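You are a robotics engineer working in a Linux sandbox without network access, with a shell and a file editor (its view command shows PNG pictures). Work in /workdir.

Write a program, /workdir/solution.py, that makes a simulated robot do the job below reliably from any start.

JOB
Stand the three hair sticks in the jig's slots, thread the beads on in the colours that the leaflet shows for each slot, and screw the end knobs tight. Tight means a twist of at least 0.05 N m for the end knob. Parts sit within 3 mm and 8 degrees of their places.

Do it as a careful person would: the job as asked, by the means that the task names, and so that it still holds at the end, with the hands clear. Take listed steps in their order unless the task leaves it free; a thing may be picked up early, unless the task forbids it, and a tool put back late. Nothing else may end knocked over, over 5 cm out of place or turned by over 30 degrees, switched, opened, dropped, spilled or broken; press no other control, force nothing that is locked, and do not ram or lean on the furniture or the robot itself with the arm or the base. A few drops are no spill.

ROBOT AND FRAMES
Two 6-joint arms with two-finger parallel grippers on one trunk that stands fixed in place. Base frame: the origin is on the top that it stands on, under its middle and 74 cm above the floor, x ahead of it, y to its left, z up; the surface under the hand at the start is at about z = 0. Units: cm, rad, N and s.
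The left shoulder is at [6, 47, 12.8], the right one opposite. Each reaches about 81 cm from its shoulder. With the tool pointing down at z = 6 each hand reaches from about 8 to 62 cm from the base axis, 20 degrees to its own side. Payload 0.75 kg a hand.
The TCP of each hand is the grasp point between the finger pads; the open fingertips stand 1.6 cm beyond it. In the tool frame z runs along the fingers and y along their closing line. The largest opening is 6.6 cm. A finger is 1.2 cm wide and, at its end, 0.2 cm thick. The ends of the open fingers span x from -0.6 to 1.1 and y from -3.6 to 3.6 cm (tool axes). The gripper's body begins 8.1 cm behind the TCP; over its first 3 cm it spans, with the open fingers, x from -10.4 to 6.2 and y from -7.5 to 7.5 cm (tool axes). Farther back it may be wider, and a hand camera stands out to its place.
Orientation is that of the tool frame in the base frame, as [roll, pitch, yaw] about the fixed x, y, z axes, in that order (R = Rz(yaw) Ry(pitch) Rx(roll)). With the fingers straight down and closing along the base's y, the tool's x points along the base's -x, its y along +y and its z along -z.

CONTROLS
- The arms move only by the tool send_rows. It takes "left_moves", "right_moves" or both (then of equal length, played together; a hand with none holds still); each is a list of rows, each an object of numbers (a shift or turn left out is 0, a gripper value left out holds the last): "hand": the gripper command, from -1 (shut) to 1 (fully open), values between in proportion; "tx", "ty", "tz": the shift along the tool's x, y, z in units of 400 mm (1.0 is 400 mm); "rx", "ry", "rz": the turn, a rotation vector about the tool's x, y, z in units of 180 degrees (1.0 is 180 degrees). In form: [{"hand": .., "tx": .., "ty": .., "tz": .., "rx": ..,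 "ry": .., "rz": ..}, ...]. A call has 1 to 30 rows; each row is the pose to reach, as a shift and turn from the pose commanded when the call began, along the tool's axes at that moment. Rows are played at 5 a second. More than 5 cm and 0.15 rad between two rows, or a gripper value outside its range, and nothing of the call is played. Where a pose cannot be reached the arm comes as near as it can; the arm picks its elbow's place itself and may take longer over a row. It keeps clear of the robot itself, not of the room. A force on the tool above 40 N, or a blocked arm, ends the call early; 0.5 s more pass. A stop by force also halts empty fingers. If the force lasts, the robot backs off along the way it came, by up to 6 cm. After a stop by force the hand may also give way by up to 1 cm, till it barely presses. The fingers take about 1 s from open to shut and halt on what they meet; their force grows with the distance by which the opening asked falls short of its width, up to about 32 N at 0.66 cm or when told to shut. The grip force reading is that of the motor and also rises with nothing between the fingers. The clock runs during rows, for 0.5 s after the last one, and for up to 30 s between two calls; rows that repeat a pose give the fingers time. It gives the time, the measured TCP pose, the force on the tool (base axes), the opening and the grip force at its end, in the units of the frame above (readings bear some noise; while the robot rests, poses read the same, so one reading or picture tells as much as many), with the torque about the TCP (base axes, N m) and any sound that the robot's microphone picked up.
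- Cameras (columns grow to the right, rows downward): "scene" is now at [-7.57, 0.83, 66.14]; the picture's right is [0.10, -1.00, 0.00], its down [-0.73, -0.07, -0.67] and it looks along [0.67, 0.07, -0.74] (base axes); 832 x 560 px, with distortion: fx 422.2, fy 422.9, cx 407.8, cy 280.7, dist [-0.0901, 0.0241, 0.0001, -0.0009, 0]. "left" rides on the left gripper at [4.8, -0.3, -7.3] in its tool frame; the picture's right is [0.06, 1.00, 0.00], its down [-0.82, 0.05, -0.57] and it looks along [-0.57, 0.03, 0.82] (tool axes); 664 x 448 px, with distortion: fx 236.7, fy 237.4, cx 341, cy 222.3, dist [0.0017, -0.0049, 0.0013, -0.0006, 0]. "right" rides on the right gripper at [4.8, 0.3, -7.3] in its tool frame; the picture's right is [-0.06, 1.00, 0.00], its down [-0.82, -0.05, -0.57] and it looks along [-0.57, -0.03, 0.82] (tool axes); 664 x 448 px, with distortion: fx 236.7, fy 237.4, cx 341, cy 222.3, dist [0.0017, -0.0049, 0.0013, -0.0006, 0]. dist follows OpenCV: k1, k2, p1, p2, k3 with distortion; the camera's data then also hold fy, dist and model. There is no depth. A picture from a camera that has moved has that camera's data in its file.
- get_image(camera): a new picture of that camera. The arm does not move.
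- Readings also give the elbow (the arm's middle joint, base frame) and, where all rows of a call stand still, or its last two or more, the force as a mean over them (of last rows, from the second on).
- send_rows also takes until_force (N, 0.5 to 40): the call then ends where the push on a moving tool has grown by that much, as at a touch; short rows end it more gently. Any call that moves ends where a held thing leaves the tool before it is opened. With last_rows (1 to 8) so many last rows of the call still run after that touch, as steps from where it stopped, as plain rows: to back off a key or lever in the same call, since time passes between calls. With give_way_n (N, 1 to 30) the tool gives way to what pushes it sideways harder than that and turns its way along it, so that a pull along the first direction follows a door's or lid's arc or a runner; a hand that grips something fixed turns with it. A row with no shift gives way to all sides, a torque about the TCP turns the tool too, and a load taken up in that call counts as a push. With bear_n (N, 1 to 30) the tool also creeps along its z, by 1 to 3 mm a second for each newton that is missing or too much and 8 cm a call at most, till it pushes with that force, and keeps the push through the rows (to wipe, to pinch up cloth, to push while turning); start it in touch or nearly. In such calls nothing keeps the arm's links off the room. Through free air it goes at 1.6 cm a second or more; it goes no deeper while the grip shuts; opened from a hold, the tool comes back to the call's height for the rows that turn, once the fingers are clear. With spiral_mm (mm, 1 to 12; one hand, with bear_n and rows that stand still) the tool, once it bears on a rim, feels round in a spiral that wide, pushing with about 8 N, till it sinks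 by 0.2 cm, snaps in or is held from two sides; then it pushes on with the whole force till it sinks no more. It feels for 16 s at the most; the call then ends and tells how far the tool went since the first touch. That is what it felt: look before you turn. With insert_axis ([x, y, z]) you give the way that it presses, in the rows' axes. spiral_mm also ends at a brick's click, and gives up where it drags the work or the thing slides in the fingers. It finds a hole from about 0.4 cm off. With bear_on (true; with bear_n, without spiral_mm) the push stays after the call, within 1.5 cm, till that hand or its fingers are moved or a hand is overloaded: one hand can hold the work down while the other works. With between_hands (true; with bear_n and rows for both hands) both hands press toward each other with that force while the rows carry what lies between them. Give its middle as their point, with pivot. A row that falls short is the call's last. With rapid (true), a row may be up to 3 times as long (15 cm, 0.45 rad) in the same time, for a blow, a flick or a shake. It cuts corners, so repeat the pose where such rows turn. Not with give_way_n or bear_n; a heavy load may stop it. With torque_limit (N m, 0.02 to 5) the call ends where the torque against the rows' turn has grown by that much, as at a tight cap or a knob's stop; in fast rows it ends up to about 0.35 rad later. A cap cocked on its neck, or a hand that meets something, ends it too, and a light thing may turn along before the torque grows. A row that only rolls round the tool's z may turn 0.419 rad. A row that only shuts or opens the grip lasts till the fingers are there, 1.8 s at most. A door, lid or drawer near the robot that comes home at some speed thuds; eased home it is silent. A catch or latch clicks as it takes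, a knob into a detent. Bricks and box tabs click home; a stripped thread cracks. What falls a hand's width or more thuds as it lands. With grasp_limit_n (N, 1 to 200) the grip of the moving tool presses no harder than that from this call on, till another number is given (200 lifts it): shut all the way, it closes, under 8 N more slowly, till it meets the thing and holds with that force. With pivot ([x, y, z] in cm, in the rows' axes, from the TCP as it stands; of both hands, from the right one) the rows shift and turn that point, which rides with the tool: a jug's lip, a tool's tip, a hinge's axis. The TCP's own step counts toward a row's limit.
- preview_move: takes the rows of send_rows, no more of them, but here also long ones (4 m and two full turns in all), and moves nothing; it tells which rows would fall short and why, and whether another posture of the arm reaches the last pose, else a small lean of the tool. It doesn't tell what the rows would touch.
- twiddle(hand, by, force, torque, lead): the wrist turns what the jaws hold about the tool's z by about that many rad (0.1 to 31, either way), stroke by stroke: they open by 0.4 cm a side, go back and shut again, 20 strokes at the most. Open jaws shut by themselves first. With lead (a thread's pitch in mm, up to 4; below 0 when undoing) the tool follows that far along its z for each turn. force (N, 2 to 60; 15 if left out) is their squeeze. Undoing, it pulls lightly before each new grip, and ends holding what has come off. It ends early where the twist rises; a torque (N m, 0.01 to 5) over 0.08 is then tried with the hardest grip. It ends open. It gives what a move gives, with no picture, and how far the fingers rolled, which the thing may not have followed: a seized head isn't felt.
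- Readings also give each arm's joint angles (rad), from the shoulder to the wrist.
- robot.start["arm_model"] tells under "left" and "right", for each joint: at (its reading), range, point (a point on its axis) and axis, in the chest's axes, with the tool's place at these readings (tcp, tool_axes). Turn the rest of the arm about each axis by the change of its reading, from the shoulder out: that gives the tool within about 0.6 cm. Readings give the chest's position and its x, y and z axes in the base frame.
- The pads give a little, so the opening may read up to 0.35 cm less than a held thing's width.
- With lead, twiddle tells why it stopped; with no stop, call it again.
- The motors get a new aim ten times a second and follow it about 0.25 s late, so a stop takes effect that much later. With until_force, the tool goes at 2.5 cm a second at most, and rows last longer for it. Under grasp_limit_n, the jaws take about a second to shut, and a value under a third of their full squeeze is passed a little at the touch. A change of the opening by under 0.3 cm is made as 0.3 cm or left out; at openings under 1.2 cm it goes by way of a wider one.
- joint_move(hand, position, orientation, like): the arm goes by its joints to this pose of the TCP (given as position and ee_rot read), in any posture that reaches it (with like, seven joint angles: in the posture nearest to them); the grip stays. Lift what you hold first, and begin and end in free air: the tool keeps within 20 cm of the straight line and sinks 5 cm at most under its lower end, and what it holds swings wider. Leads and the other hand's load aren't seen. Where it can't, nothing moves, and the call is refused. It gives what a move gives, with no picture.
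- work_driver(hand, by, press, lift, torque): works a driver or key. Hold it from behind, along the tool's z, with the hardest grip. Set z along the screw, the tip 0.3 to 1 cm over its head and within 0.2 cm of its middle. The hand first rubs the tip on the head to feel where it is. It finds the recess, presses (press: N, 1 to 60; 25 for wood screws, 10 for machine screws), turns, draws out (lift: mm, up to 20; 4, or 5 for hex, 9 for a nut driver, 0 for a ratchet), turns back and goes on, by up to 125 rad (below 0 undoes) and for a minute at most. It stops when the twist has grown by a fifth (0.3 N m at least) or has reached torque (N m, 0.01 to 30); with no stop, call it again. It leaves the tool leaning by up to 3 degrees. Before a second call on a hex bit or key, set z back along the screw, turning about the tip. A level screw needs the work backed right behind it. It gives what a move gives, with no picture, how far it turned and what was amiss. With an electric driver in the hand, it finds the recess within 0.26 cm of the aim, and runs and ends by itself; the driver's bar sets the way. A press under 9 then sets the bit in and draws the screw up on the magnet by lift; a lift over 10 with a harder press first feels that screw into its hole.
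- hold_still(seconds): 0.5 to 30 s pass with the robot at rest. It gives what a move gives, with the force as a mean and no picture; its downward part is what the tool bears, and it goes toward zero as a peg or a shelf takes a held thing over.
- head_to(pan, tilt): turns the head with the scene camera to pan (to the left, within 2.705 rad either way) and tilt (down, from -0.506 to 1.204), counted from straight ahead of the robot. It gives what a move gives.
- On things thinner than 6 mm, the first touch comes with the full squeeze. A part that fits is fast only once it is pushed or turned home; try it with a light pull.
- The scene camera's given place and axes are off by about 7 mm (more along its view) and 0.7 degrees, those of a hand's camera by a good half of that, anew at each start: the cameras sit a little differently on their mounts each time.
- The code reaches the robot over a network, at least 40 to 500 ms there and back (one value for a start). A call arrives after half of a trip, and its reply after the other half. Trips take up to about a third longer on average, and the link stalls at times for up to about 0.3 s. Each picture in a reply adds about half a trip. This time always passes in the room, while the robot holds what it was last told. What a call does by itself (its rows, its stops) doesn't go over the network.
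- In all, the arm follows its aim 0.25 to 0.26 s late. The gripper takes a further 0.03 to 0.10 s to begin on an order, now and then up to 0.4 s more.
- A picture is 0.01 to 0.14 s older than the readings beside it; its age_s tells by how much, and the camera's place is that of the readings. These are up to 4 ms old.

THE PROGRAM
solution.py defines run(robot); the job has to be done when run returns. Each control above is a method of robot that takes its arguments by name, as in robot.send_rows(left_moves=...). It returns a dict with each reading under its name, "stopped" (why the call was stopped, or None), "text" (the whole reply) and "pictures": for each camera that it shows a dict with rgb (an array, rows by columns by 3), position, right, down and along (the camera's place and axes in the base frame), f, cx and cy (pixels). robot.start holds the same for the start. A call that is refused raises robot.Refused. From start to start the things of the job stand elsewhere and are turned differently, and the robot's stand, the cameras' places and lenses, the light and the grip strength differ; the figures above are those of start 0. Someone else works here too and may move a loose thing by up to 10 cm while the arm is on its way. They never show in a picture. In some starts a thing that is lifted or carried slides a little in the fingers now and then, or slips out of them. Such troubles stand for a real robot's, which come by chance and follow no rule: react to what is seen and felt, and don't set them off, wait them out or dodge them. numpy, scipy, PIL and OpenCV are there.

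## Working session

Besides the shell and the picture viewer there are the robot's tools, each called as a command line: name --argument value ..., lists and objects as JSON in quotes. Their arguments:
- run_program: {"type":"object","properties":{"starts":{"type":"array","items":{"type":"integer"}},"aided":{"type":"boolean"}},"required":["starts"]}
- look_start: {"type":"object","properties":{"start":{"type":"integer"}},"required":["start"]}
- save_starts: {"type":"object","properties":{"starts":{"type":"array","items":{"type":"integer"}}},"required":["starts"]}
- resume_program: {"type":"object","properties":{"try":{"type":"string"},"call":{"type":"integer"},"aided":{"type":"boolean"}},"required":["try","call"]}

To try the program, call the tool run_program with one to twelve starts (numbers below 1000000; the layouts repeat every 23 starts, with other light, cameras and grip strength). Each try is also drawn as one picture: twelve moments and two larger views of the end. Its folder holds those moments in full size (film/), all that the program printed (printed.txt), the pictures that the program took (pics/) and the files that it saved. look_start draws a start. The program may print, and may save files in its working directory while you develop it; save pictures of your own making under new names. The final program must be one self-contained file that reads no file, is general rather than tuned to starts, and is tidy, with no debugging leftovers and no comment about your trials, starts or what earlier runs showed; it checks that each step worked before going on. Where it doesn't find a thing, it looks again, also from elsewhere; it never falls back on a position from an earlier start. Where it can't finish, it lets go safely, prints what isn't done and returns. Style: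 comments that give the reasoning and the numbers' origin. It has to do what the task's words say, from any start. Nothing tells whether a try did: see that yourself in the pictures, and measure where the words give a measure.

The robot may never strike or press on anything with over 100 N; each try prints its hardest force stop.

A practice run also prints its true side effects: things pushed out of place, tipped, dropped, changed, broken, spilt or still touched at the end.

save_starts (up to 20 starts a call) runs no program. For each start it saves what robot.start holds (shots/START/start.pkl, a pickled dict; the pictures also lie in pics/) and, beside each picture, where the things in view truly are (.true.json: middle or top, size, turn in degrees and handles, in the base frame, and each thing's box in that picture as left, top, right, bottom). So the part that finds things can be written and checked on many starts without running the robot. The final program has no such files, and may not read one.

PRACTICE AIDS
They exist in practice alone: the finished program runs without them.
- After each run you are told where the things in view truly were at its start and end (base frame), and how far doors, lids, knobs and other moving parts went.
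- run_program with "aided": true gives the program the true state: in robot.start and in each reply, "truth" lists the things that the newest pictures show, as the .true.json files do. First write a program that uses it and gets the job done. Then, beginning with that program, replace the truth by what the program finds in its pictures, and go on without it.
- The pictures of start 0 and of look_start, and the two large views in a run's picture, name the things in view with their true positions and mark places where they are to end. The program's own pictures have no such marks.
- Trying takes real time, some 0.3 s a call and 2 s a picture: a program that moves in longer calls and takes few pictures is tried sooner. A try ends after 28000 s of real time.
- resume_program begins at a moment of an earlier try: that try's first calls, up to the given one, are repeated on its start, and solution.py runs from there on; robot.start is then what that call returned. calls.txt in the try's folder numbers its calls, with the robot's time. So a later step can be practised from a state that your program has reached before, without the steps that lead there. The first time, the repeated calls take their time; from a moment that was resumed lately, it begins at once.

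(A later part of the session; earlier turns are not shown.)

```bash
cd /workdir; cat runs/018*/notes.txt | grep -v "drift\|leaflet\|grip\|calib\|rack" | cut -c1-170
```

```text
37| show [ 1.61 -0.4   1.58 -0.02  1.09 -0.05] [ 4.53 11.23 42.14]
61| point [-0.14  0.06] 0.88
75| 2 0.76 -68 0 [[0.01 0.01 0.19] [-0.05  0.1  -0.58] 0.09 -0.00 -0.06 -0.09 -0.12 -0.08] 1.40 -89.00
89| show [ 1.61 -0.4   1.57 -0.03  1.09 -0.04] [ 4.51 11.23 42.42]
113| point [-0.42  0.16] 0.78
127| 1 0.77 -134 0 [[-0.01 -0.01  0.35] [-0.01  0.   -0.32] -0.13 -0.01 0.00 0.04 0.01 -0.02] 1.30 -90.00
141| show [ 1.6  -0.41  1.58 -0.03  1.08 -0.05] [ 4.61 11.39 42.6 ]
165| point [-0.24 -0.  ] 0.74
181| 0 0.77 -24 0 [[-0.   -0.03  0.31] [ 0.03 -0.   -0.31] -0.06 -0.06 -0.03 -0.02 -0.10 -0.13] 1.40 -90.00
37| show [ 1.62 -0.41  1.57 -0.    1.08  0.03] [ 4.54 10.98 42.16]
61| point [ 0.02 -0.02] 0.86
68| 2 0.79 -55 0 [[ 0.02 -0.04  0.4 ] [ 0.18 -0.24  0.1 ] -0.78] 5.60 -90.00
82| 2 0.79 -55 0.12 [[ 0.2  -0.19  0.37] [ 0.15 -0.14 -0.3 ] -0.13 -0.18 -0.16 -0.20 -0.12 -0.06] 1.30 -90.00
96| show [ 1.62 -0.41  1.58  0.    1.07  0.02] [ 4.54 11.01 42.06]
120| point [0.04 0.06] 0.92
135| 1 0.81 -119 0 [[-0.07  0.06  0.3 ] [-0.04  0.01 -0.33] -0.36 -0.85 -1.19 -1.30 -1.16 -1.55] 1.20 -90.00
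149| show [ 1.62 -0.41  1.58  0.    1.07  0.02] [ 4.48 11.01 42.02]
173| point [ 0.02 -0.04] 0.76
190| 0 0.82 -9 0 [[0.06 0.01 0.39] [ 0.04 -0.11 -0.28] -0.04 -0.00 0.01 0.00 -0.08 -0.08] 1.30 -90.00
37| show [ 1.57 -0.5   1.64  0.05  1.1  -0.03] [ 4.27 13.01 42.62]
61| point [0.02 0.04] 0.98
71| 2 0.81 -84 0 [[0.08 0.01 0.32] [ 0.22 -0.11  0.11] -0.83] 5.60 -90.00
82| 2 0.81 -84 0.12 [[ 0.2  -0.04  0.39] [ 0.1   0.03 -0.24] -0.09 -0.09 -0.03 -0.11 -0.10 -0.18] 1.40 -90.00
96| show [ 1.58 -0.5   1.64  0.04  1.1  -0.02] [ 4.1  12.95 42.52]
120| point [0.04 0.02] 0.92
134| 1 0.80 -149 0 [[ 0.   -0.01  0.44] [-0.02 -0.   -0.18] -0.18 -0.13 -0.10 -0.13 -0.08 -0.11] 1.30 -90.00
148| show [ 1.57 -0.5   1.64  0.05  1.1  -0.03] [ 4.19 12.91 42.62]
172| point [ 0. -0.] 0.97
188| 0 0.78 -39 0 [[0.03 0.02 0.28] [-0.04 -0.02 -0.37] 0.01 0.06 -0.01 0.04 -0.04 -0.00] 1.20 -90.00
```

```bash
cd /workdir; wc -l src/*.py; cat src/s1_geom.py src/s2_view.py
```

```text
   88 src/s1_geom.py
  142 src/s2_view.py
  187 src/s3_arm.py
  260 src/s4_models.py
   66 src/s4b_find.py
   85 src/s5_calib.py
  101 src/s6_room.py
  151 src/s7_job.py
    7 src/s7b_leaflet.py
  177 src/s8_sticks.py
  256 src/s9_parts.py
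  175 src/s9b_pins.py
   94 src/s9z_run.py
 1789 total
import itertools

import cv2
import numpy as np
from scipy import ndimage
from scipy.optimize import least_squares
from scipy.spatial import ConvexHull
from scipy.spatial.transform import Rotation

cv2.setNumThreads(1)


class Trouble(Exception):
    """A step did not work out; the text says which."""


# ---------------------------------------------------------------- geometry
# Lengths are in cm and angles in rad. A pose is a 4 x 4 matrix.

UP = np.array([0.0, 0.0, 1.0])
FINGERS_DOWN = np.diag([-1.0, 1.0, -1.0])


def turn(vector):
    return cv2.Rodrigues(np.asarray(vector, float))[0]


def turn_vector(matrix):
    return Rotation.from_matrix(matrix[:3, :3]).as_rotvec()


def pose(rotation=np.eye(3), position=(0, 0, 0)):
    result = np.eye(4)
    result[:3, :3], result[:3, 3] = rotation, position
    return result


def inverse(frame):
    return pose(frame[:3, :3].T, -frame[:3, :3].T @ frame[:3, 3])


def apply(frame, points):
    return np.asarray(points, float) @ frame[:3, :3].T + frame[:3, 3]


def nudge(six):
    """The pose for a shift (first three numbers) and a turn vector (last three)."""
    return pose(turn(six[3:6]), six[:3])


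def six_of(frame):
    return np.r_[frame[:3, 3], turn_vector(frame)]


def flat(x, y, yaw, z=0.0):
    return pose(turn([0, 0, yaw]), (x, y, z))


def moved(frame, shift):
    return pose(frame[:3, :3], frame[:3, 3] + shift)


def pointing_down(position, yaw=0.0, tilt=0.0):
    """A tool pose with the fingers down; tilt swings their tips away from the camera's side."""
    return pose(turn([0, 0, yaw]) @ turn([0, -tilt, 0]) @ FINGERS_DOWN, position)


def norm(vectors):
    return np.linalg.norm(vectors, axis=-1)


def unit(vectors):
    vectors = np.asarray(vectors, float)
    return vectors / (norm(vectors)[..., None] + 1e-12)


def swing(source, target):
    """The shortest turn that takes one direction to another."""
    axis = np.cross(unit(source), unit(target))
    return turn(unit(axis) * np.arctan2(norm(axis), unit(source) @ unit(target)))


def wrap(angle, period=2 * np.pi):
    return (angle + period / 2) % period - period / 2


def heading(vector):
    return np.arctan2(vector[1], vector[0])


# ---------------------------------------------------------------- pictures and edge fitting

STEP = 0.5      # px between the samples of a profile across an edge
RANDOM = np.random.default_rng(0)


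def sample(image, pixels):
    grid = np.asarray(pixels, np.float32).reshape(len(pixels), -1, 2)
    values = cv2.remap(image, grid[..., 0], grid[..., 1], cv2.INTER_LINEAR, borderMode=cv2.BORDER_REPLICATE)
    return values.reshape(np.shape(pixels)[:-1] + image.shape[2:])


class View:
    """A picture with its lens. camera is its best known pose, free marks what no finger hides."""

    def __init__(self, picture):
        self.image = np.asarray(picture["rgb"], np.float32)
        self.focal = np.array([picture["f"], picture.get("fy", picture["f"])])
        self.centre = np.array([picture["cx"], picture["cy"]])
        self.distortion = np.array(picture.get("dist", np.zeros(5)), float)
        axes = np.transpose([picture["right"], picture["down"], picture["along"]])
        self.camera = pose(Rotation.from_matrix(axes).as_matrix(), picture["position"])
        self.free = np.pad(np.ones(np.subtract(self.image.shape[:2], 4), np.uint8), 2)

    def project(self, points, frame=None):
        """Pixels of points; frame is their pose in the camera (default: they are in the base frame)."""
        points = apply(inverse(self.camera) if frame is None else frame, points)
        x, y = np.moveaxis(points[..., :2] / np.maximum(points[..., 2:], 0.3), -1, 0)
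        k1, k2, p1, p2, k3 = self.distortion
        r = np.minimum(x * x + y * y, 4)
        scale = 1 + r * (k1 + r * (k2 + r * k3))
        return np.stack([x * scale + 2 * p1 * x * y + p2 * (r + 2 * x * x),
                         y * scale + 2 * p2 * x * y + p1 * (r + 2 * y * y)], -1) * self.focal + self.centre

    def ray(self, pixel):
        """The direction of a pixel in the camera's axes."""
        lens = np.array([[self.focal[0], 0, self.centre[0]], [0, self.focal[1], self.centre[1]], [0, 0, 1]])
        return unit(np.r_[cv2.undistortPoints(np.reshape(pixel, (1, 1, 2)).astype(float), lens,
                                              self.distortion).ravel(), 1])

    def on_level(self, pixel, z):
        ray = self.camera[:3, :3] @ self.ray(pixel)
        return self.camera[:3, 3] + ray * (z - self.camera[2, 3]) / ray[2]

    def shows(self, pixels):
        return sample(self.free, np.clip(pixels, -9, 9999)) > 0

    def profiles(self, pixels, normals, reach):
        """Offsets along the normals, the colours there, and how fast these change."""
        offsets = np.arange(-int(reach / STEP) - 4, int(reach / STEP) + 5) * STEP
        line = pixels[:, None] + offsets[:, None] * normals[:, None]
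        along = normals[:, None, ::-1] * [-1, 1]
        colours = sum(sample(self.image, line + k * along) for k in (-1, 0, 1)) / 3
        return offsets[1:-1], colours[:, 1:-1], norm(colours[:, 2:] - colours[:, :-2])


def nearest_edges(offsets, strength, reach):
    """Each profile's best edge near offset 0, to a fraction of a pixel, and its strength."""
    peak = strength >= ndimage.maximum_filter1d(strength, 3, axis=1)
    best = np.clip((peak * np.sqrt(strength) * np.exp(-0.5 * (offsets / reach) ** 2)).argmax(1), 2, len(offsets) - 3)
    around = np.take_along_axis(strength, best[:, None] + np.arange(-2, 3), 1)
    weights = np.maximum(around - 0.4 * around[:, 2:3], 0) + 1e-6
    return offsets[best] + STEP * (weights @ np.arange(-2, 3)) / weights.sum(1), around[:, 2]


def along_lines(view, frame, starts, ends, spacing):
    """Points about spacing px apart on straight edges, with their pixels and normals."""
    starts, ends = np.asarray(starts, float), np.asarray(ends, float)
    run = view.project(ends, frame) - view.project(starts, frame)
    length = np.r_[0, np.cumsum(np.minimum(norm(run), 600))]
    at = np.arange(spacing / 2, length[-1], spacing)
    edge = np.searchsorted(length, at) - 1
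    share = (at - length[edge]) / np.diff(length)[edge]
    points = starts[edge] + (ends - starts)[edge] * share[:, None]
    return points, view.project(points, frame), unit(run[edge, ::-1] * [1, -1])


def pixel_motion(view, frame, points, normals):
    """How far each point moves along its normal for each of the six motions of the frame."""
    still = view.project(points, frame)
    return np.stack([((view.project(points, frame @ nudge(motion)) - still) * normals).sum(1) / 1e-4
                     for motion in np.eye(6) * 1e-4], 1)


def search_motion(offsets, evidence, motion, centre, spread):
    """The motion that puts most points on edges: random trials, narrowing down on the best."""
    trials = centre + RANDOM.normal(size=(3000, 6)) * spread
    rows = np.arange(len(evidence))
    for blur in (2.5, 2, 1.5, 1, 0.7, 0.5):
        smooth = ndimage.gaussian_filter1d(evidence, blur / STEP, axis=1, mode="constant")
        smooth[:, [0, -1]] = 0
        index = np.clip((trials @ motion.T - offsets[0]) / STEP + 0.5, 0, len(offsets) - 1).astype(int)
        score = smooth[rows, index].mean(1) - 0.004 * (((trials - centre) / (spread + 1e-9)) ** 2).sum(1)
        elite = trials[np.argsort(-score)[:40]]
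        a, b, c = elite[RANDOM.integers(40, size=(3, 1000))]
        trials = np.vstack([elite, a + 0.5 * (b - c) + 0.02 * RANDOM.normal(size=(1000, 6)) * spread])
    return elite[0]


class Fit:
    """Moves a frame, along its own axes and within spread, till a model's edges lie on the pictures'.

    sights pairs each view with its camera's pose in the frame's parent. edges(view, frame in
    the camera) gives points, pixels and outward normals. Wide reaches are searched, narrow
    ones refined. With pivot, spread is about that pose instead of the frame. support is the
    share of the points that end on an edge."""

    def __init__(self, edges, sights, frame, spread, reaches=(8, 3, 1.5, 1.5), cue=None, pivot=None):
        self.frame, self.support, self.count = frame, 0.0, 0
        lever = np.eye(4) if pivot is None else inverse(frame) @ pivot
        spread = np.asarray(spread, float) + 1e-6
        for reach in reaches:
            parts = []
            for view, camera in sights:
                local = inverse(camera) @ self.frame
                points, pixels, normals = edges(view, local)
                if len(points):
                    offsets, colours, strength = view.profiles(pixels, normals, reach)
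                    parts.append((points, pixels, normals, strength * (cue(colours) if cue else 1),
                                  pixel_motion(view, local @ lever, apply(inverse(lever), points), normals)))
            if sum(len(part[0]) for part in parts) < 12:
                self.support, self.count = 0.0, 0
                return
            self.points, pixels, self.normals, strength, motion = (np.concatenate(x) for x in zip(*parts))
            back = six_of(inverse(self.frame @ lever) @ frame @ lever)
            if reach > 3:
                step = search_motion(offsets, strength / (strength + 30), motion, back, spread)
                self.frame = self.frame @ lever @ nudge(step) @ inverse(lever)
                continue
            found, strength = nearest_edges(offsets, strength, reach)
            step = np.zeros(6)
            for scale in (reach, reach / 2, reach / 3, reach / 3):
                # Neighbouring points err together, so one counts as good to 1 px only.
                weights = strength ** 2 / (strength ** 2 + 12 ** 2) / (1 + ((found - motion @ step) / scale) ** 2) ** 2
                self.information = motion.T * weights @ motion + np.diag(spread ** -2)
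                step = np.linalg.solve(self.information, motion.T * weights @ found + back / spread ** 2)
            self.frame = self.frame @ lever @ nudge(step) @ inverse(lever)
            self.good = (np.abs(found - motion @ step) < 0.7) & (strength > 8)
            self.pixels = pixels + found[:, None] * self.normals
            self.support, self.count = self.good.mean(), self.good.sum()
```

```bash
cd /workdir; cat src/s3_arm.py src/s4_models.py
```

```text
# ---------------------------------------------------------------- the arms

JOINTS = [0, 1, 3, 4, 5, 6]     # of the seven readings the third is a joint with no range
FULL_OPENING = 6.6
WRIST_TO_TCP = 20.1             # from the arm model
LEAST_ELBOW = 0.6               # the elbow is straight at 0.2; nearer to that, poses get touchy


class Arm:
    """One arm, driven in joint space so that friction and zero errors can be allowed for."""

    def __init__(self, robot, side):
        self.robot, self.side = robot, side
        model, chest = robot.start["arm_model"][side], np.array(robot.start["chest position"])
        self.model_angles = np.array(model["at"])[JOINTS]
        self.limits = np.array(model["range"])[JOINTS]
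        self.points = np.array(model["point"])[JOINTS] + chest
        self.axes = unit(np.array(model["axis"])[JOINTS])
        self.model_tool = pose(Rotation.from_matrix(np.transpose(model["tool_axes"])).as_matrix(),
                               np.array(model["tcp"]) + chest)
        self.shoulder = self.points[1]
        self.zero = np.zeros(6)             # true joint angle minus its reading
        self.shift = np.zeros(3)            # the arm's place relative to where the head saw the jig
        self.mount = np.eye(4)              # the hand camera in the tool frame
        # Each joint rests short of its command by  offset + friction * (sign of its last motion).
        # Both are tracked by a Kalman filter; the first guesses are typical readings, in mrad.
        self.lag = np.array([[0, 0, 0, 0, 0, 0], [3, 11, 8.5, 10, 3.5, 3]]).T / 1000
        self.lag_cov = np.array([np.diag(v) ** 2 for v in zip([3, 10, 10, 4, 5, 3], [1.5, 4, 3, 4, 2, 1.5])]) / 1e6
        self.read(robot.start)
        self.command, self.in_step = self.q.copy(), False

    # -- kinematics

    def chain(self, q):
        """Joint axes, points on them, and the tool's pose at the true angles q."""
        rotation, shift, axes, points = np.eye(3), np.zeros(3), np.empty((6, 3)), np.empty((6, 3))
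        for i in range(6):
            axes[i], points[i] = rotation @ self.axes[i], rotation @ self.points[i] + shift
            step = turn(axes[i] * (q[i] - self.model_angles[i]))
            rotation, shift = step @ rotation, step @ (shift - points[i]) + points[i]
        return axes, points, pose(rotation, shift) @ self.model_tool

    def invert(self, goal, q):
        """Damped Newton steps from q; a turn of 1 rad counts as 20 cm."""
        for _ in range(30):
            axes, points, tool = self.chain(q)
            error = np.r_[goal[:3, 3] - tool[:3, 3], 20 * turn_vector(goal[:3, :3] @ tool[:3, :3].T)]
            if norm(error) < 1e-3:
                return q, True
            jacobian = np.vstack([np.cross(axes, tool[:3, 3] - points).T, 20 * axes.T])
            step = np.linalg.solve(jacobian.T @ jacobian + 0.01 * np.eye(6), jacobian.T @ error)
            q = q + step * min(1, 0.4 / np.abs(step).max())
        return q, False

    def tool(self, q=None):
        return moved(self.chain((self.q if q is None else q) + self.zero)[2], self.shift)

    def solve(self, goal, near=None):
        """The readings at which the tool is truly at goal (elbow up), or None if out of reach."""
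        goal = moved(goal, -self.shift)
        wrist = goal[:3, 3] - WRIST_TO_TCP * goal[:3, 2] - self.shoulder
        if not 12 < norm(wrist) < 60:
            return None
        if near is None:
            bend = 2 * np.arccos(norm(wrist) / 60.6)            # both links are 30.3 long
            lift = np.pi / 2 - np.arcsin(wrist[2] / norm(wrist)) - bend / 2
            near = np.array([-heading(wrist), lift - 0.2, bend + 0.2, 0, np.pi - lift - bend, 0])
            near[5] = wrap(near[0] + heading(goal[:3, 1]) - np.pi / 2)
        q, found = self.invert(goal, near + self.zero)
        q = q - self.zero
        inside = np.all(q > self.limits[:, 0] + 0.08) and np.all(q < self.limits[:, 1] - 0.08)
        return q if found and inside and q[2] > LEAST_ELBOW else None

    # -- talking to the robot

    def read(self, reply):
        """The pose is read more finely than the angles, so the angles are refined from it."""
        self.reply = reply
        tool = pose(Rotation.from_euler("xyz", reply[self.side + "_ee_rot"]).as_matrix(),
                    reply[self.side + "_position"])
        self.q = self.invert(tool, np.array(reply[self.side + "_joint angles"])[JOINTS])[0]
        self.width = reply[self.side + "_gripper_width"]
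        self.squeeze = reply[self.side + "_grasp_force"]

    def get_in_step(self):
        """Rows count from the commanded pose, which is not reported; an absolute move fixes it."""
        self.command = self.q + self.lag[:, 0]
        tool = self.chain(self.command)[2]
        self.read(self.robot.joint_move(
            hand=self.side, position=tool[:3, 3].tolist(), like=np.insert(self.command, 2, 0).tolist(),
            orientation=Rotation.from_matrix(tool[:3, :3]).as_euler("xyz").tolist()))
        self.in_step = True

    def send(self, commands, opening=None, **options):
        """Plays joint commands as rows, 30 to a call. Returns False if a torque_limit ended them."""
        for first in range(0, len(commands), 30):
            origin, rows = inverse(self.chain(self.command)[2]), []
            for q in commands[first:first + 30]:
                row = six_of(origin @ self.chain(q)[2]) / [40, 40, 40, np.pi, np.pi, np.pi]
                rows.append(dict(zip(("tx", "ty", "tz", "rx", "ry", "rz"), row.tolist())))
                if opening is not None:
                    rows[-1]["hand"] = float(2 * opening / FULL_OPENING - 1)
            self.read(self.robot.send_rows(**{self.side + "_moves": rows}, **options))
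            self.command = q
            stopped = self.reply["stopped"]
            if stopped:                         # after a stop the measured pose is the commanded one
                self.command, self.in_step = self.q.copy(), False
                if "torque_limit" in options and "torque" in stopped:
                    return False
                raise Trouble(stopped.split(";")[0])
        return True

    def follow(self, path, speed=3.0, free=True, **options):
        """Runs through joint readings at up to speed cm a row, easing in and out.

        In free air the lag that is left at the end trains the friction model."""
        path = np.vstack([self.q, path])
        tools = [self.tool(q) for q in path]
        steps = [six_of(inverse(a) @ b) for a, b in zip(tools, tools[1:])]
        rows = np.r_[0, np.cumsum([max(norm(s[:3]) / speed, norm(s[3:]) / min(0.11, speed / 12), 1e-6)
                                   for s in steps])]
        pace = np.ones(int(np.ceil(rows[-1])) + 1)
        pace[0], pace[-1] = 0.6, 0.4
        commands, last, run = [], self.q, np.zeros(6)
        for at in np.cumsum(pace) * rows[-1] / pace.sum():
            q = np.array([np.interp(at, rows, path[:, j]) for j in range(6)])
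            run = np.where((q - last) * run > 0, run + q - last, q - last)
            commands.append(q + self.lag[:, 0] + self.lag[:, 1] * np.clip(run / 0.001, -1, 1))
            last = q
        self.send(commands + commands[-1:], **options)
        travel = norm((self.q - path[0])[:5])
        # The offsets come from gravity, so they drift as the posture changes, most in the big joints.
        self.lag_cov[:, 0, 0] += (np.array([5, 40, 40, 5, 20, 3]) / 1000 * travel) ** 2 + 3e-4 ** 2
        for j in range(6):
            if free and min(abs(run[j]), np.abs(self.q[j] - path[:, j]).max()) > 0.002:
                seen = np.array([1, np.sign(run[j])])
                gain = self.lag_cov[j] @ seen / (seen @ self.lag_cov[j] @ seen + 0.002 ** 2)
                self.lag[j] += gain * (self.command[j] - self.q[j] - seen @ self.lag[j])
                self.lag_cov[j] -= np.outer(gain, seen @ self.lag_cov[j])

    def straight(self, goal, q=None):
        """Joint readings along the straight line to goal, or None if it leaves the reach."""
        q = self.q if q is None else q
        start, path = self.tool(q), []
        six = six_of(inverse(start) @ goal)
        count = int(max(norm(six[:3]) / 1.5, norm(six[3:]) / 0.15)) + 1
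        for k in range(1, count + 1):
            q = self.solve(start @ nudge(six * k / count), q)
            if q is None:
                return None
            path.append(q)
        return path

    def go(self, goal, **options):
        path = self.straight(goal)
        if path is None:
            raise Trouble(f"the {self.side} hand cannot reach {goal[:3, 3].round(1)}")
        self.follow(path, **options)

    def miss(self, goal):
        """Where the tool is relative to goal, along goal's axes."""
        return (inverse(goal) @ self.tool())[:3, 3]

    def reach(self, goal, tolerance, speed=0.6):
        """A move in free air that is repeated while friction leaves it short."""
        for _ in range(4):
            self.go(goal, speed=speed)
            if np.all(np.abs(self.miss(goal)) < tolerance):
                break

    def grip(self, opening, **options):
        self.send([self.command] * 2, opening, **options)

    def holds(self, width=None):
        """The pads give, so the opening reads up to 0.35 less than the width between them."""
        return self.squeeze > 3 and (self.width > 0.5 if width is None else -0.35 < self.width - width < 0.12)

    def relax(self):
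        """Takes the allowance for friction out of the command, so the tool presses on nothing."""
        self.send([self.q + self.lag[:, 0]] * 2)

    def roll(self, angle, step, **options):
        """Turns only the last joint, to a reading. Returns False if a torque_limit ended it."""
        angles = np.linspace(self.command[5], angle, int(abs(angle - self.command[5]) / step) + 2)
        return self.send([np.r_[self.command[:5], a] for a in np.r_[angles[1:], angle]], **options)


# ---------------------------------------------------------------- what the things look like
# Sizes were measured in calibrated pictures of the kit and of the hand.

PLATE = np.array([4.15, 9.44, 1.33])        # the jig's plate: half depth, half length, top
BLOCK = np.array([1.59, 8.18, 5.6])         # the block on it
SLOTS = (5.8, 0.0, -5.8)                    # y of slots 1, 2 and 3, marked by as many red dots
DOTS = np.array([(-2.89, y, PLATE[2]) for y in (5.8, 0.45, -0.45, -4.9, -5.8, -6.7)])
FINGERTIP = 1.6                             # beyond the TCP


def ring(radius, z, count=32, phase=0.0):
    angle = phase + np.arange(count) * 2 * np.pi / count
    return np.c_[radius * np.cos(angle), radius * np.sin(angle), np.full(count, z)]


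def rectangle(x, y, z):
    return np.array([(-x, -y, z), (x, -y, z), (x, y, z), (-x, y, z)])


def select(keep, *arrays):
    return tuple(array[keep] for array in arrays)


def finger_corners(opening, side):
    """Near and far corner of a fingertip, its inner edge's far end, and its outer edge's two ends."""
    corners = np.array([(0.79, 0, FINGERTIP), (-0.19, 0, FINGERTIP), (-2.62, 0.68, -5),
                        (0.79, 0.2, FINGERTIP), (1.61, 1.97, -2.5)])
    return (corners + [0, opening / 2, 0]) * [1, side, 1]


def finger_edges(opening):
    def edges(view, frame):
        starts, ends = [], []
        for side in (-1, 1):
            near, far, inner, tip, outer = finger_corners(opening, side)
            for a, b, share in ((near, far, 0.85), (far, inner, 0.6), (tip, outer, 0.7)):
                starts.append(a + 0.1 * (b - a))
                ends.append(a + share * (b - a))
        return along_lines(view, frame, starts, ends, 3)
    return edges


def mask_fingers(view, mount, opening):
    """Blanks each finger and the round boss at its root."""
    root = np.array([(2, 2.3, -5), (2, 0.7, -5.5), (-3.2, 0.8, -6.5), (-3.2, 4, -7.5), (2.5, 4, -7.5)])
    boss = np.vstack([ring(1.1, y, 12)[:, [0, 2, 1]] + [1.85, 0, -5.45] for y in (0.7, 2.6)])
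    for side in (-1, 1):
        base, bulge = ((cloud + [0, opening / 2, 0]) * [1, side, 1] for cloud in (root, boss))
        for cloud in (np.vstack([finger_corners(opening, side), base]), bulge):
            hull = cv2.convexHull(np.round(view.project(cloud, inverse(mount))).astype(np.int32))
            cv2.fillConvexPoly(view.free, hull, 0)
    view.free = cv2.erode(view.free, np.ones((3, 3), np.uint8))


def jig_edges(view, frame):
    """The jig's clean edges: where a side face shows, the edge above it is too faint to use."""
    eye = inverse(frame)[:3, 3]
    facing = np.array([-eye[1], eye[0], eye[1], -eye[0]])
    loops = [(rectangle(*PLATE), facing < PLATE[[1, 0, 1, 0]]),
             (rectangle(*BLOCK), facing < BLOCK[[1, 0, 1, 0]] - 0.5),
             (rectangle(*BLOCK[:2], PLATE[2]), facing > BLOCK[[1, 0, 1, 0]] + 2)]
    starts = np.vstack([loop[use] for loop, use in loops])
    ends = np.vstack([np.roll(loop, -1, 0)[use] for loop, use in loops])
    spacing = 1300 / norm(eye) / 15
    dots = [ring(0.286, 0, 12) + dot for dot in DOTS]
    parts = (along_lines(view, frame, starts, ends, spacing),
             along_lines(view, frame, np.vstack(dots), np.vstack([np.roll(d, -1, 0) for d in dots]), spacing / 2))
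    points, pixels, normals = (np.concatenate(x) for x in zip(*parts))
    towards = eye - points + 1e-9
    low, high = ((BLOCK - 0.03) * [-1, -1, 0] - points) / towards, (BLOCK - 0.03 - points) / towards
    behind_block = np.maximum(np.minimum(low, high).max(1), 0) < np.maximum(low, high).min(1)
    clear = view.shows(pixels + 2 * normals) & view.shows(pixels - 2 * normals)
    return select(~behind_block & clear, points, pixels, normals)


def from_above(view, z, box, cell):
    """The picture redrawn on the level z over box (x0, x1, y0, y1), and where it is seen."""
    x, y = np.meshgrid(np.arange(box[0], box[1], cell), np.arange(box[2], box[3], cell), indexing="ij")
    points = apply(inverse(view.camera), np.stack([x, y, np.full_like(x, z)], -1))
    pixels = view.project(points, np.eye(4))
    return sample(view.image, pixels), view.shows(pixels) & (norm(points[..., :2]) < 2 * points[..., 2])


def blurred(image, sigma):
    return cv2.GaussianBlur(np.float32(image), (0, 0), sigma)


def shifted(image, cells):
    return cv2.warpAffine(image, np.float32([[1, 0, -cells[1]], [0, 1, -cells[0]]]), image.shape[1::-1])


def find_jig(view, box, yaws):
    """Looks for the six red dots together with the three dark slots. Gives a score to 1 and a pose."""
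    cell = 0.15
    plate, seen = from_above(view, PLATE[2], box, cell)
    red = blurred(np.log((plate[..., 0] + 20) / (plate[..., 1] + 20)), 1.3)
    red = np.float32(np.clip(cv2.morphologyEx(red, cv2.MORPH_TOPHAT, np.ones((9, 9))) / 0.3, 0, 1) * seen)
    block, seen = from_above(view, BLOCK[2], box, cell)
    dark = cv2.morphologyEx(blurred(np.log(block[..., 0] + 20), 1.5), cv2.MORPH_BLACKHAT, np.ones((11, 11)))
    dark = cv2.dilate(np.float32(np.clip(dark / 0.5, 0, 1) * seen), np.ones((7, 7)))
    near_red, best = cv2.dilate(red, np.ones((3, 3))), (-1, None)
    for yaw in yaws:
        rotation = turn([0, 0, yaw]) / cell
        dots = [shifted(near_red, rotation @ dot) for dot in DOTS]
        slots = [shifted(dark, rotation @ [0, y, 0]) for y in SLOTS]
        gaps = np.max([shifted(red, rotation @ [DOTS[0, 0], y, 0]) for y in (-3, 3, 4.5, 7.1)], 0)
        score = blurred((np.mean(dots, 0) + np.min(dots, 0) + np.mean(slots, 0) + np.min(slots, 0)) / 4 - gaps / 2, 1)
        i, j = np.unravel_index(score.argmax(), score.shape)
        if score[i, j] > best[0]:
            best = score[i, j], flat(box[0] + i * cell, box[2] + j * cell, yaw)
    return best


def solid_edges(pieces, rims=(), spacing=2.0, held=False):
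    """Edges of a thing made of convex pieces (point clouds, nearest first) and of rims on it.

    A rim is (loop, how many of the pieces can hide it). Fingers lie behind what they hold."""
    def edges(view, frame):
        parts, hulls = [], []

        def add(loop, hiders):
            points, pixels, normals = along_lines(view, frame, loop, np.roll(loop, -1, 0), spacing)
            keep = np.all((pixels > 3) & (pixels < np.subtract(view.image.shape[1::-1], 4)), 1)
            if not held and len(points):
                keep &= view.shows(pixels)
            for hull in hiders:
                outward = unit((np.roll(hull, -1, 0) - hull)[:, ::-1] * [1, -1])
                keep &= (pixels @ outward.T - (hull * outward).sum(1)).max(1) > 1
            parts.append(select(keep, points, pixels, normals))

        for cloud in pieces:
            pixels = view.project(cloud, frame)
            order = cv2.convexHull(np.float32(pixels), returnPoints=False).ravel()
            add(cloud[order], hulls)
            hulls.append(pixels[order])
        for loop, hiders in rims:
            add(loop, hulls[:hiders])
        return tuple(np.concatenate(x) for x in zip(*parts))
    return edges


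def lathe(*profile):
    return np.vstack([ring(radius, z) for radius, z in profile])


# A hair stick has its origin at the blade's point, z along it and y across the flat blade.
COLLAR = 9.7                                # the middle of the brass collar, which is 1 cm high
STICK_LENGTH = 15.5
BRASS_WORK = [lathe((0.19, 14.93), (0.19, 15.36), (0.08, STICK_LENGTH)),
              lathe((0.182, 10.2), (0.182, 14.93)), lathe((0.58, 9.2), (0.58, 10.2))]
SECTION = np.vstack([rectangle(0.15, 0.35, 0), rectangle(0.1, 0.4, 0)])          # its edges are bevelled
BLADE = np.vstack([rectangle(0.05, 0.08, 0), SECTION + UP, SECTION + 9.2 * UP])
COLLAR_RIM = [(ring(0.58, 10.2), 2)]
RACK_PITCH, RACK_FLOOR = 4.75, 0.8
SHEET = np.array([42.4, 30.2])              # a leaflet's card; it leans back by 30 degrees
MAT_BLUE = np.array([0.8, 1.0, 1.2])        # the mat's mean red and blue against its green


def white_balance(view, jig):
    """Gains that take out a camera's colour cast, judged by the blue mat round the jig."""
    x, y = jig[:2, 3]
    top, seen = from_above(view, 0, (x - 14, x + 13, y - 24, y + 24), 0.5)
    colour = np.median(top[seen & (top[..., 2] > 1.1 * top[..., 0])], 0)
    return np.float32(MAT_BLUE * colour[1] / colour)


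def brassiness(colours):
    """0 to 1: brass holds far less blue than even wood in shadow."""
    return np.clip((np.log((colours[..., 0] + colours[..., 1] + 12) / (2 * colours[..., 2] + 12)) - 0.75) / 0.4, 0, 1)


def brass_inside(colours):
    return 0.1 + np.roll(ndimage.uniform_filter1d(brassiness(colours), 5, axis=1), 4, 1)


def find_rack(view, box):
    """Three brass collars in a row, each with its pin above and its dark blade below."""
    cell = 0.15

    def level(z, measure, slack):
        image, seen = from_above(view, z, box, cell)
        return cv2.dilate(blurred(measure(image) * seen, 1.2), np.ones((slack, slack)))

    def darkness(image):
        return np.clip(1.6 - image.max(2) / 90, 0, 1)

    collar = level(RACK_FLOOR + COLLAR, brassiness, 3)
    stick = collar * (1 + np.mean([level(z, brassiness, 5) for z in (13, 14, 15)], 0)
                      + np.mean([level(z, darkness, 5) for z in (6.5, 7.5, 8.5)], 0)) / 3
    best = -1, None
    for yaw in np.radians(range(-90, 90, 2)):
        step = turn([0, 0, yaw])[:, 0] * RACK_PITCH / cell
        three = [shifted(np.float32(stick), k * step) for k in (-1, 0, 1)]
        score = blurred(np.min(three, 0) + np.mean(three, 0), 1.5) / 2
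        i, j = np.unravel_index(score.argmax(), score.shape)
        if score[i, j] > best[0]:
            best = score[i, j], flat(box[0] + i * cell, box[2] + j * cell, yaw)
    return best


def on_sheet(across, up):
    """Points of a leaflet in its frame, from cm to the reader's right of its middle and cm up it."""
    across, up = np.broadcast_arrays(across, up)
    return np.stack([up * np.sin(np.pi / 6), -across, up * np.cos(np.pi / 6)], -1)


def sheet_edges(view, frame):
    corners = on_sheet(np.array([-1, 1, 1, -1]) * SHEET[0] / 2, np.array([0, 0, 1, 1]) * SHEET[1])
    points, pixels, normals = along_lines(view, frame, np.roll(corners, -1, 0), corners, 4)
    return select(view.shows(pixels), points, pixels, normals)


def paper_inside(colours):
    white = colours.min(2)
    return np.clip((np.roll(white, 5, 1) - np.roll(white, -5, 1)) / 25, 0, 1)


def find_leaflet(view, near):
    fit = Fit(sheet_edges, [(view, view.camera)], near, [2, 3, 0, 0, 0, 0.05], (30, 12, 5, 3), paper_inside)
    return Fit(sheet_edges, [(view, view.camera)], fit.frame, [0.3] * 3 + [0.01] * 3, (3, 2, 1.5), paper_inside)


def prism(sides, radius, bevel, corner):
    """A bead with flat sides, one of them facing y, with bevelled edges and cut corners."""
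    return np.array([turn([0, 0, 2 * np.pi * k / sides]) @ (sign * (r * np.tan(np.pi / sides) - corner), r, z)
                     for r, z in ((radius - bevel, -0.6), (radius, bevel - 0.6), (radius, 0.6 - bevel), (radius - bevel, 0.6))
                     for k in range(sides) for sign in (-1, 1)])


# Beads and knobs have z along the hole and their origin 0.6 above the foot, half a bead's height.
BEAD = 1.2
BARREL = lathe((0.55, -0.6), (0.77, -0.45), (0.81, -0.25), (0.81, 0.25), (0.77, 0.45), (0.55, 0.6))
KNOB = lathe((0.62, -0.6), (0.72, -0.5), (0.72, 0.27), (0.64, 0.5), (0.48, 0.7), (0.25, 0.85), (0.05, 0.9))
# For each kind: its outline, its width between the fingers and the number of its flat sides.
SHAPES = {"white": (BARREL, 1.6, 0), "pink": (BARREL, 1.6, 0), "yellow": (BARREL, 1.6, 0),
          "green": (prism(4, 0.725, 0.095, 0.125), 1.4, 4), "blue": (prism(6, 0.76, 0.075, 0), 1.5, 6),
          "knob": (KNOB, 1.4, 0)}


class Part:
    """A bead or a knob. frame is in the base frame, or in the tool's while the part is held."""

    def __init__(self, kind, frame, score=1.0):
        self.kind, self.frame, self.score, self.failures = kind, frame, score, 0

    outline = property(lambda self: SHAPES[self.kind][0])
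    width = property(lambda self: SHAPES[self.kind][1])
    sides = property(lambda self: SHAPES[self.kind][2])
    place = property(lambda self: self.frame[:3, 3])
    upright = property(lambda self: self.frame[2, 2] > 0.7)

    def edges(self, held=False):
        def visible(view, frame):
            eye = unit(inverse(frame)[:3, 3])
            end = np.sign(eye[2])
            holed = abs(eye[2]) > 0.55 and (self.kind != "knob" or end < 0)
            return solid_edges([self.outline], [(ring(0.258, 0.46 * end), 0)] * int(holed), 1.5, held)(view, frame)
        return visible
```

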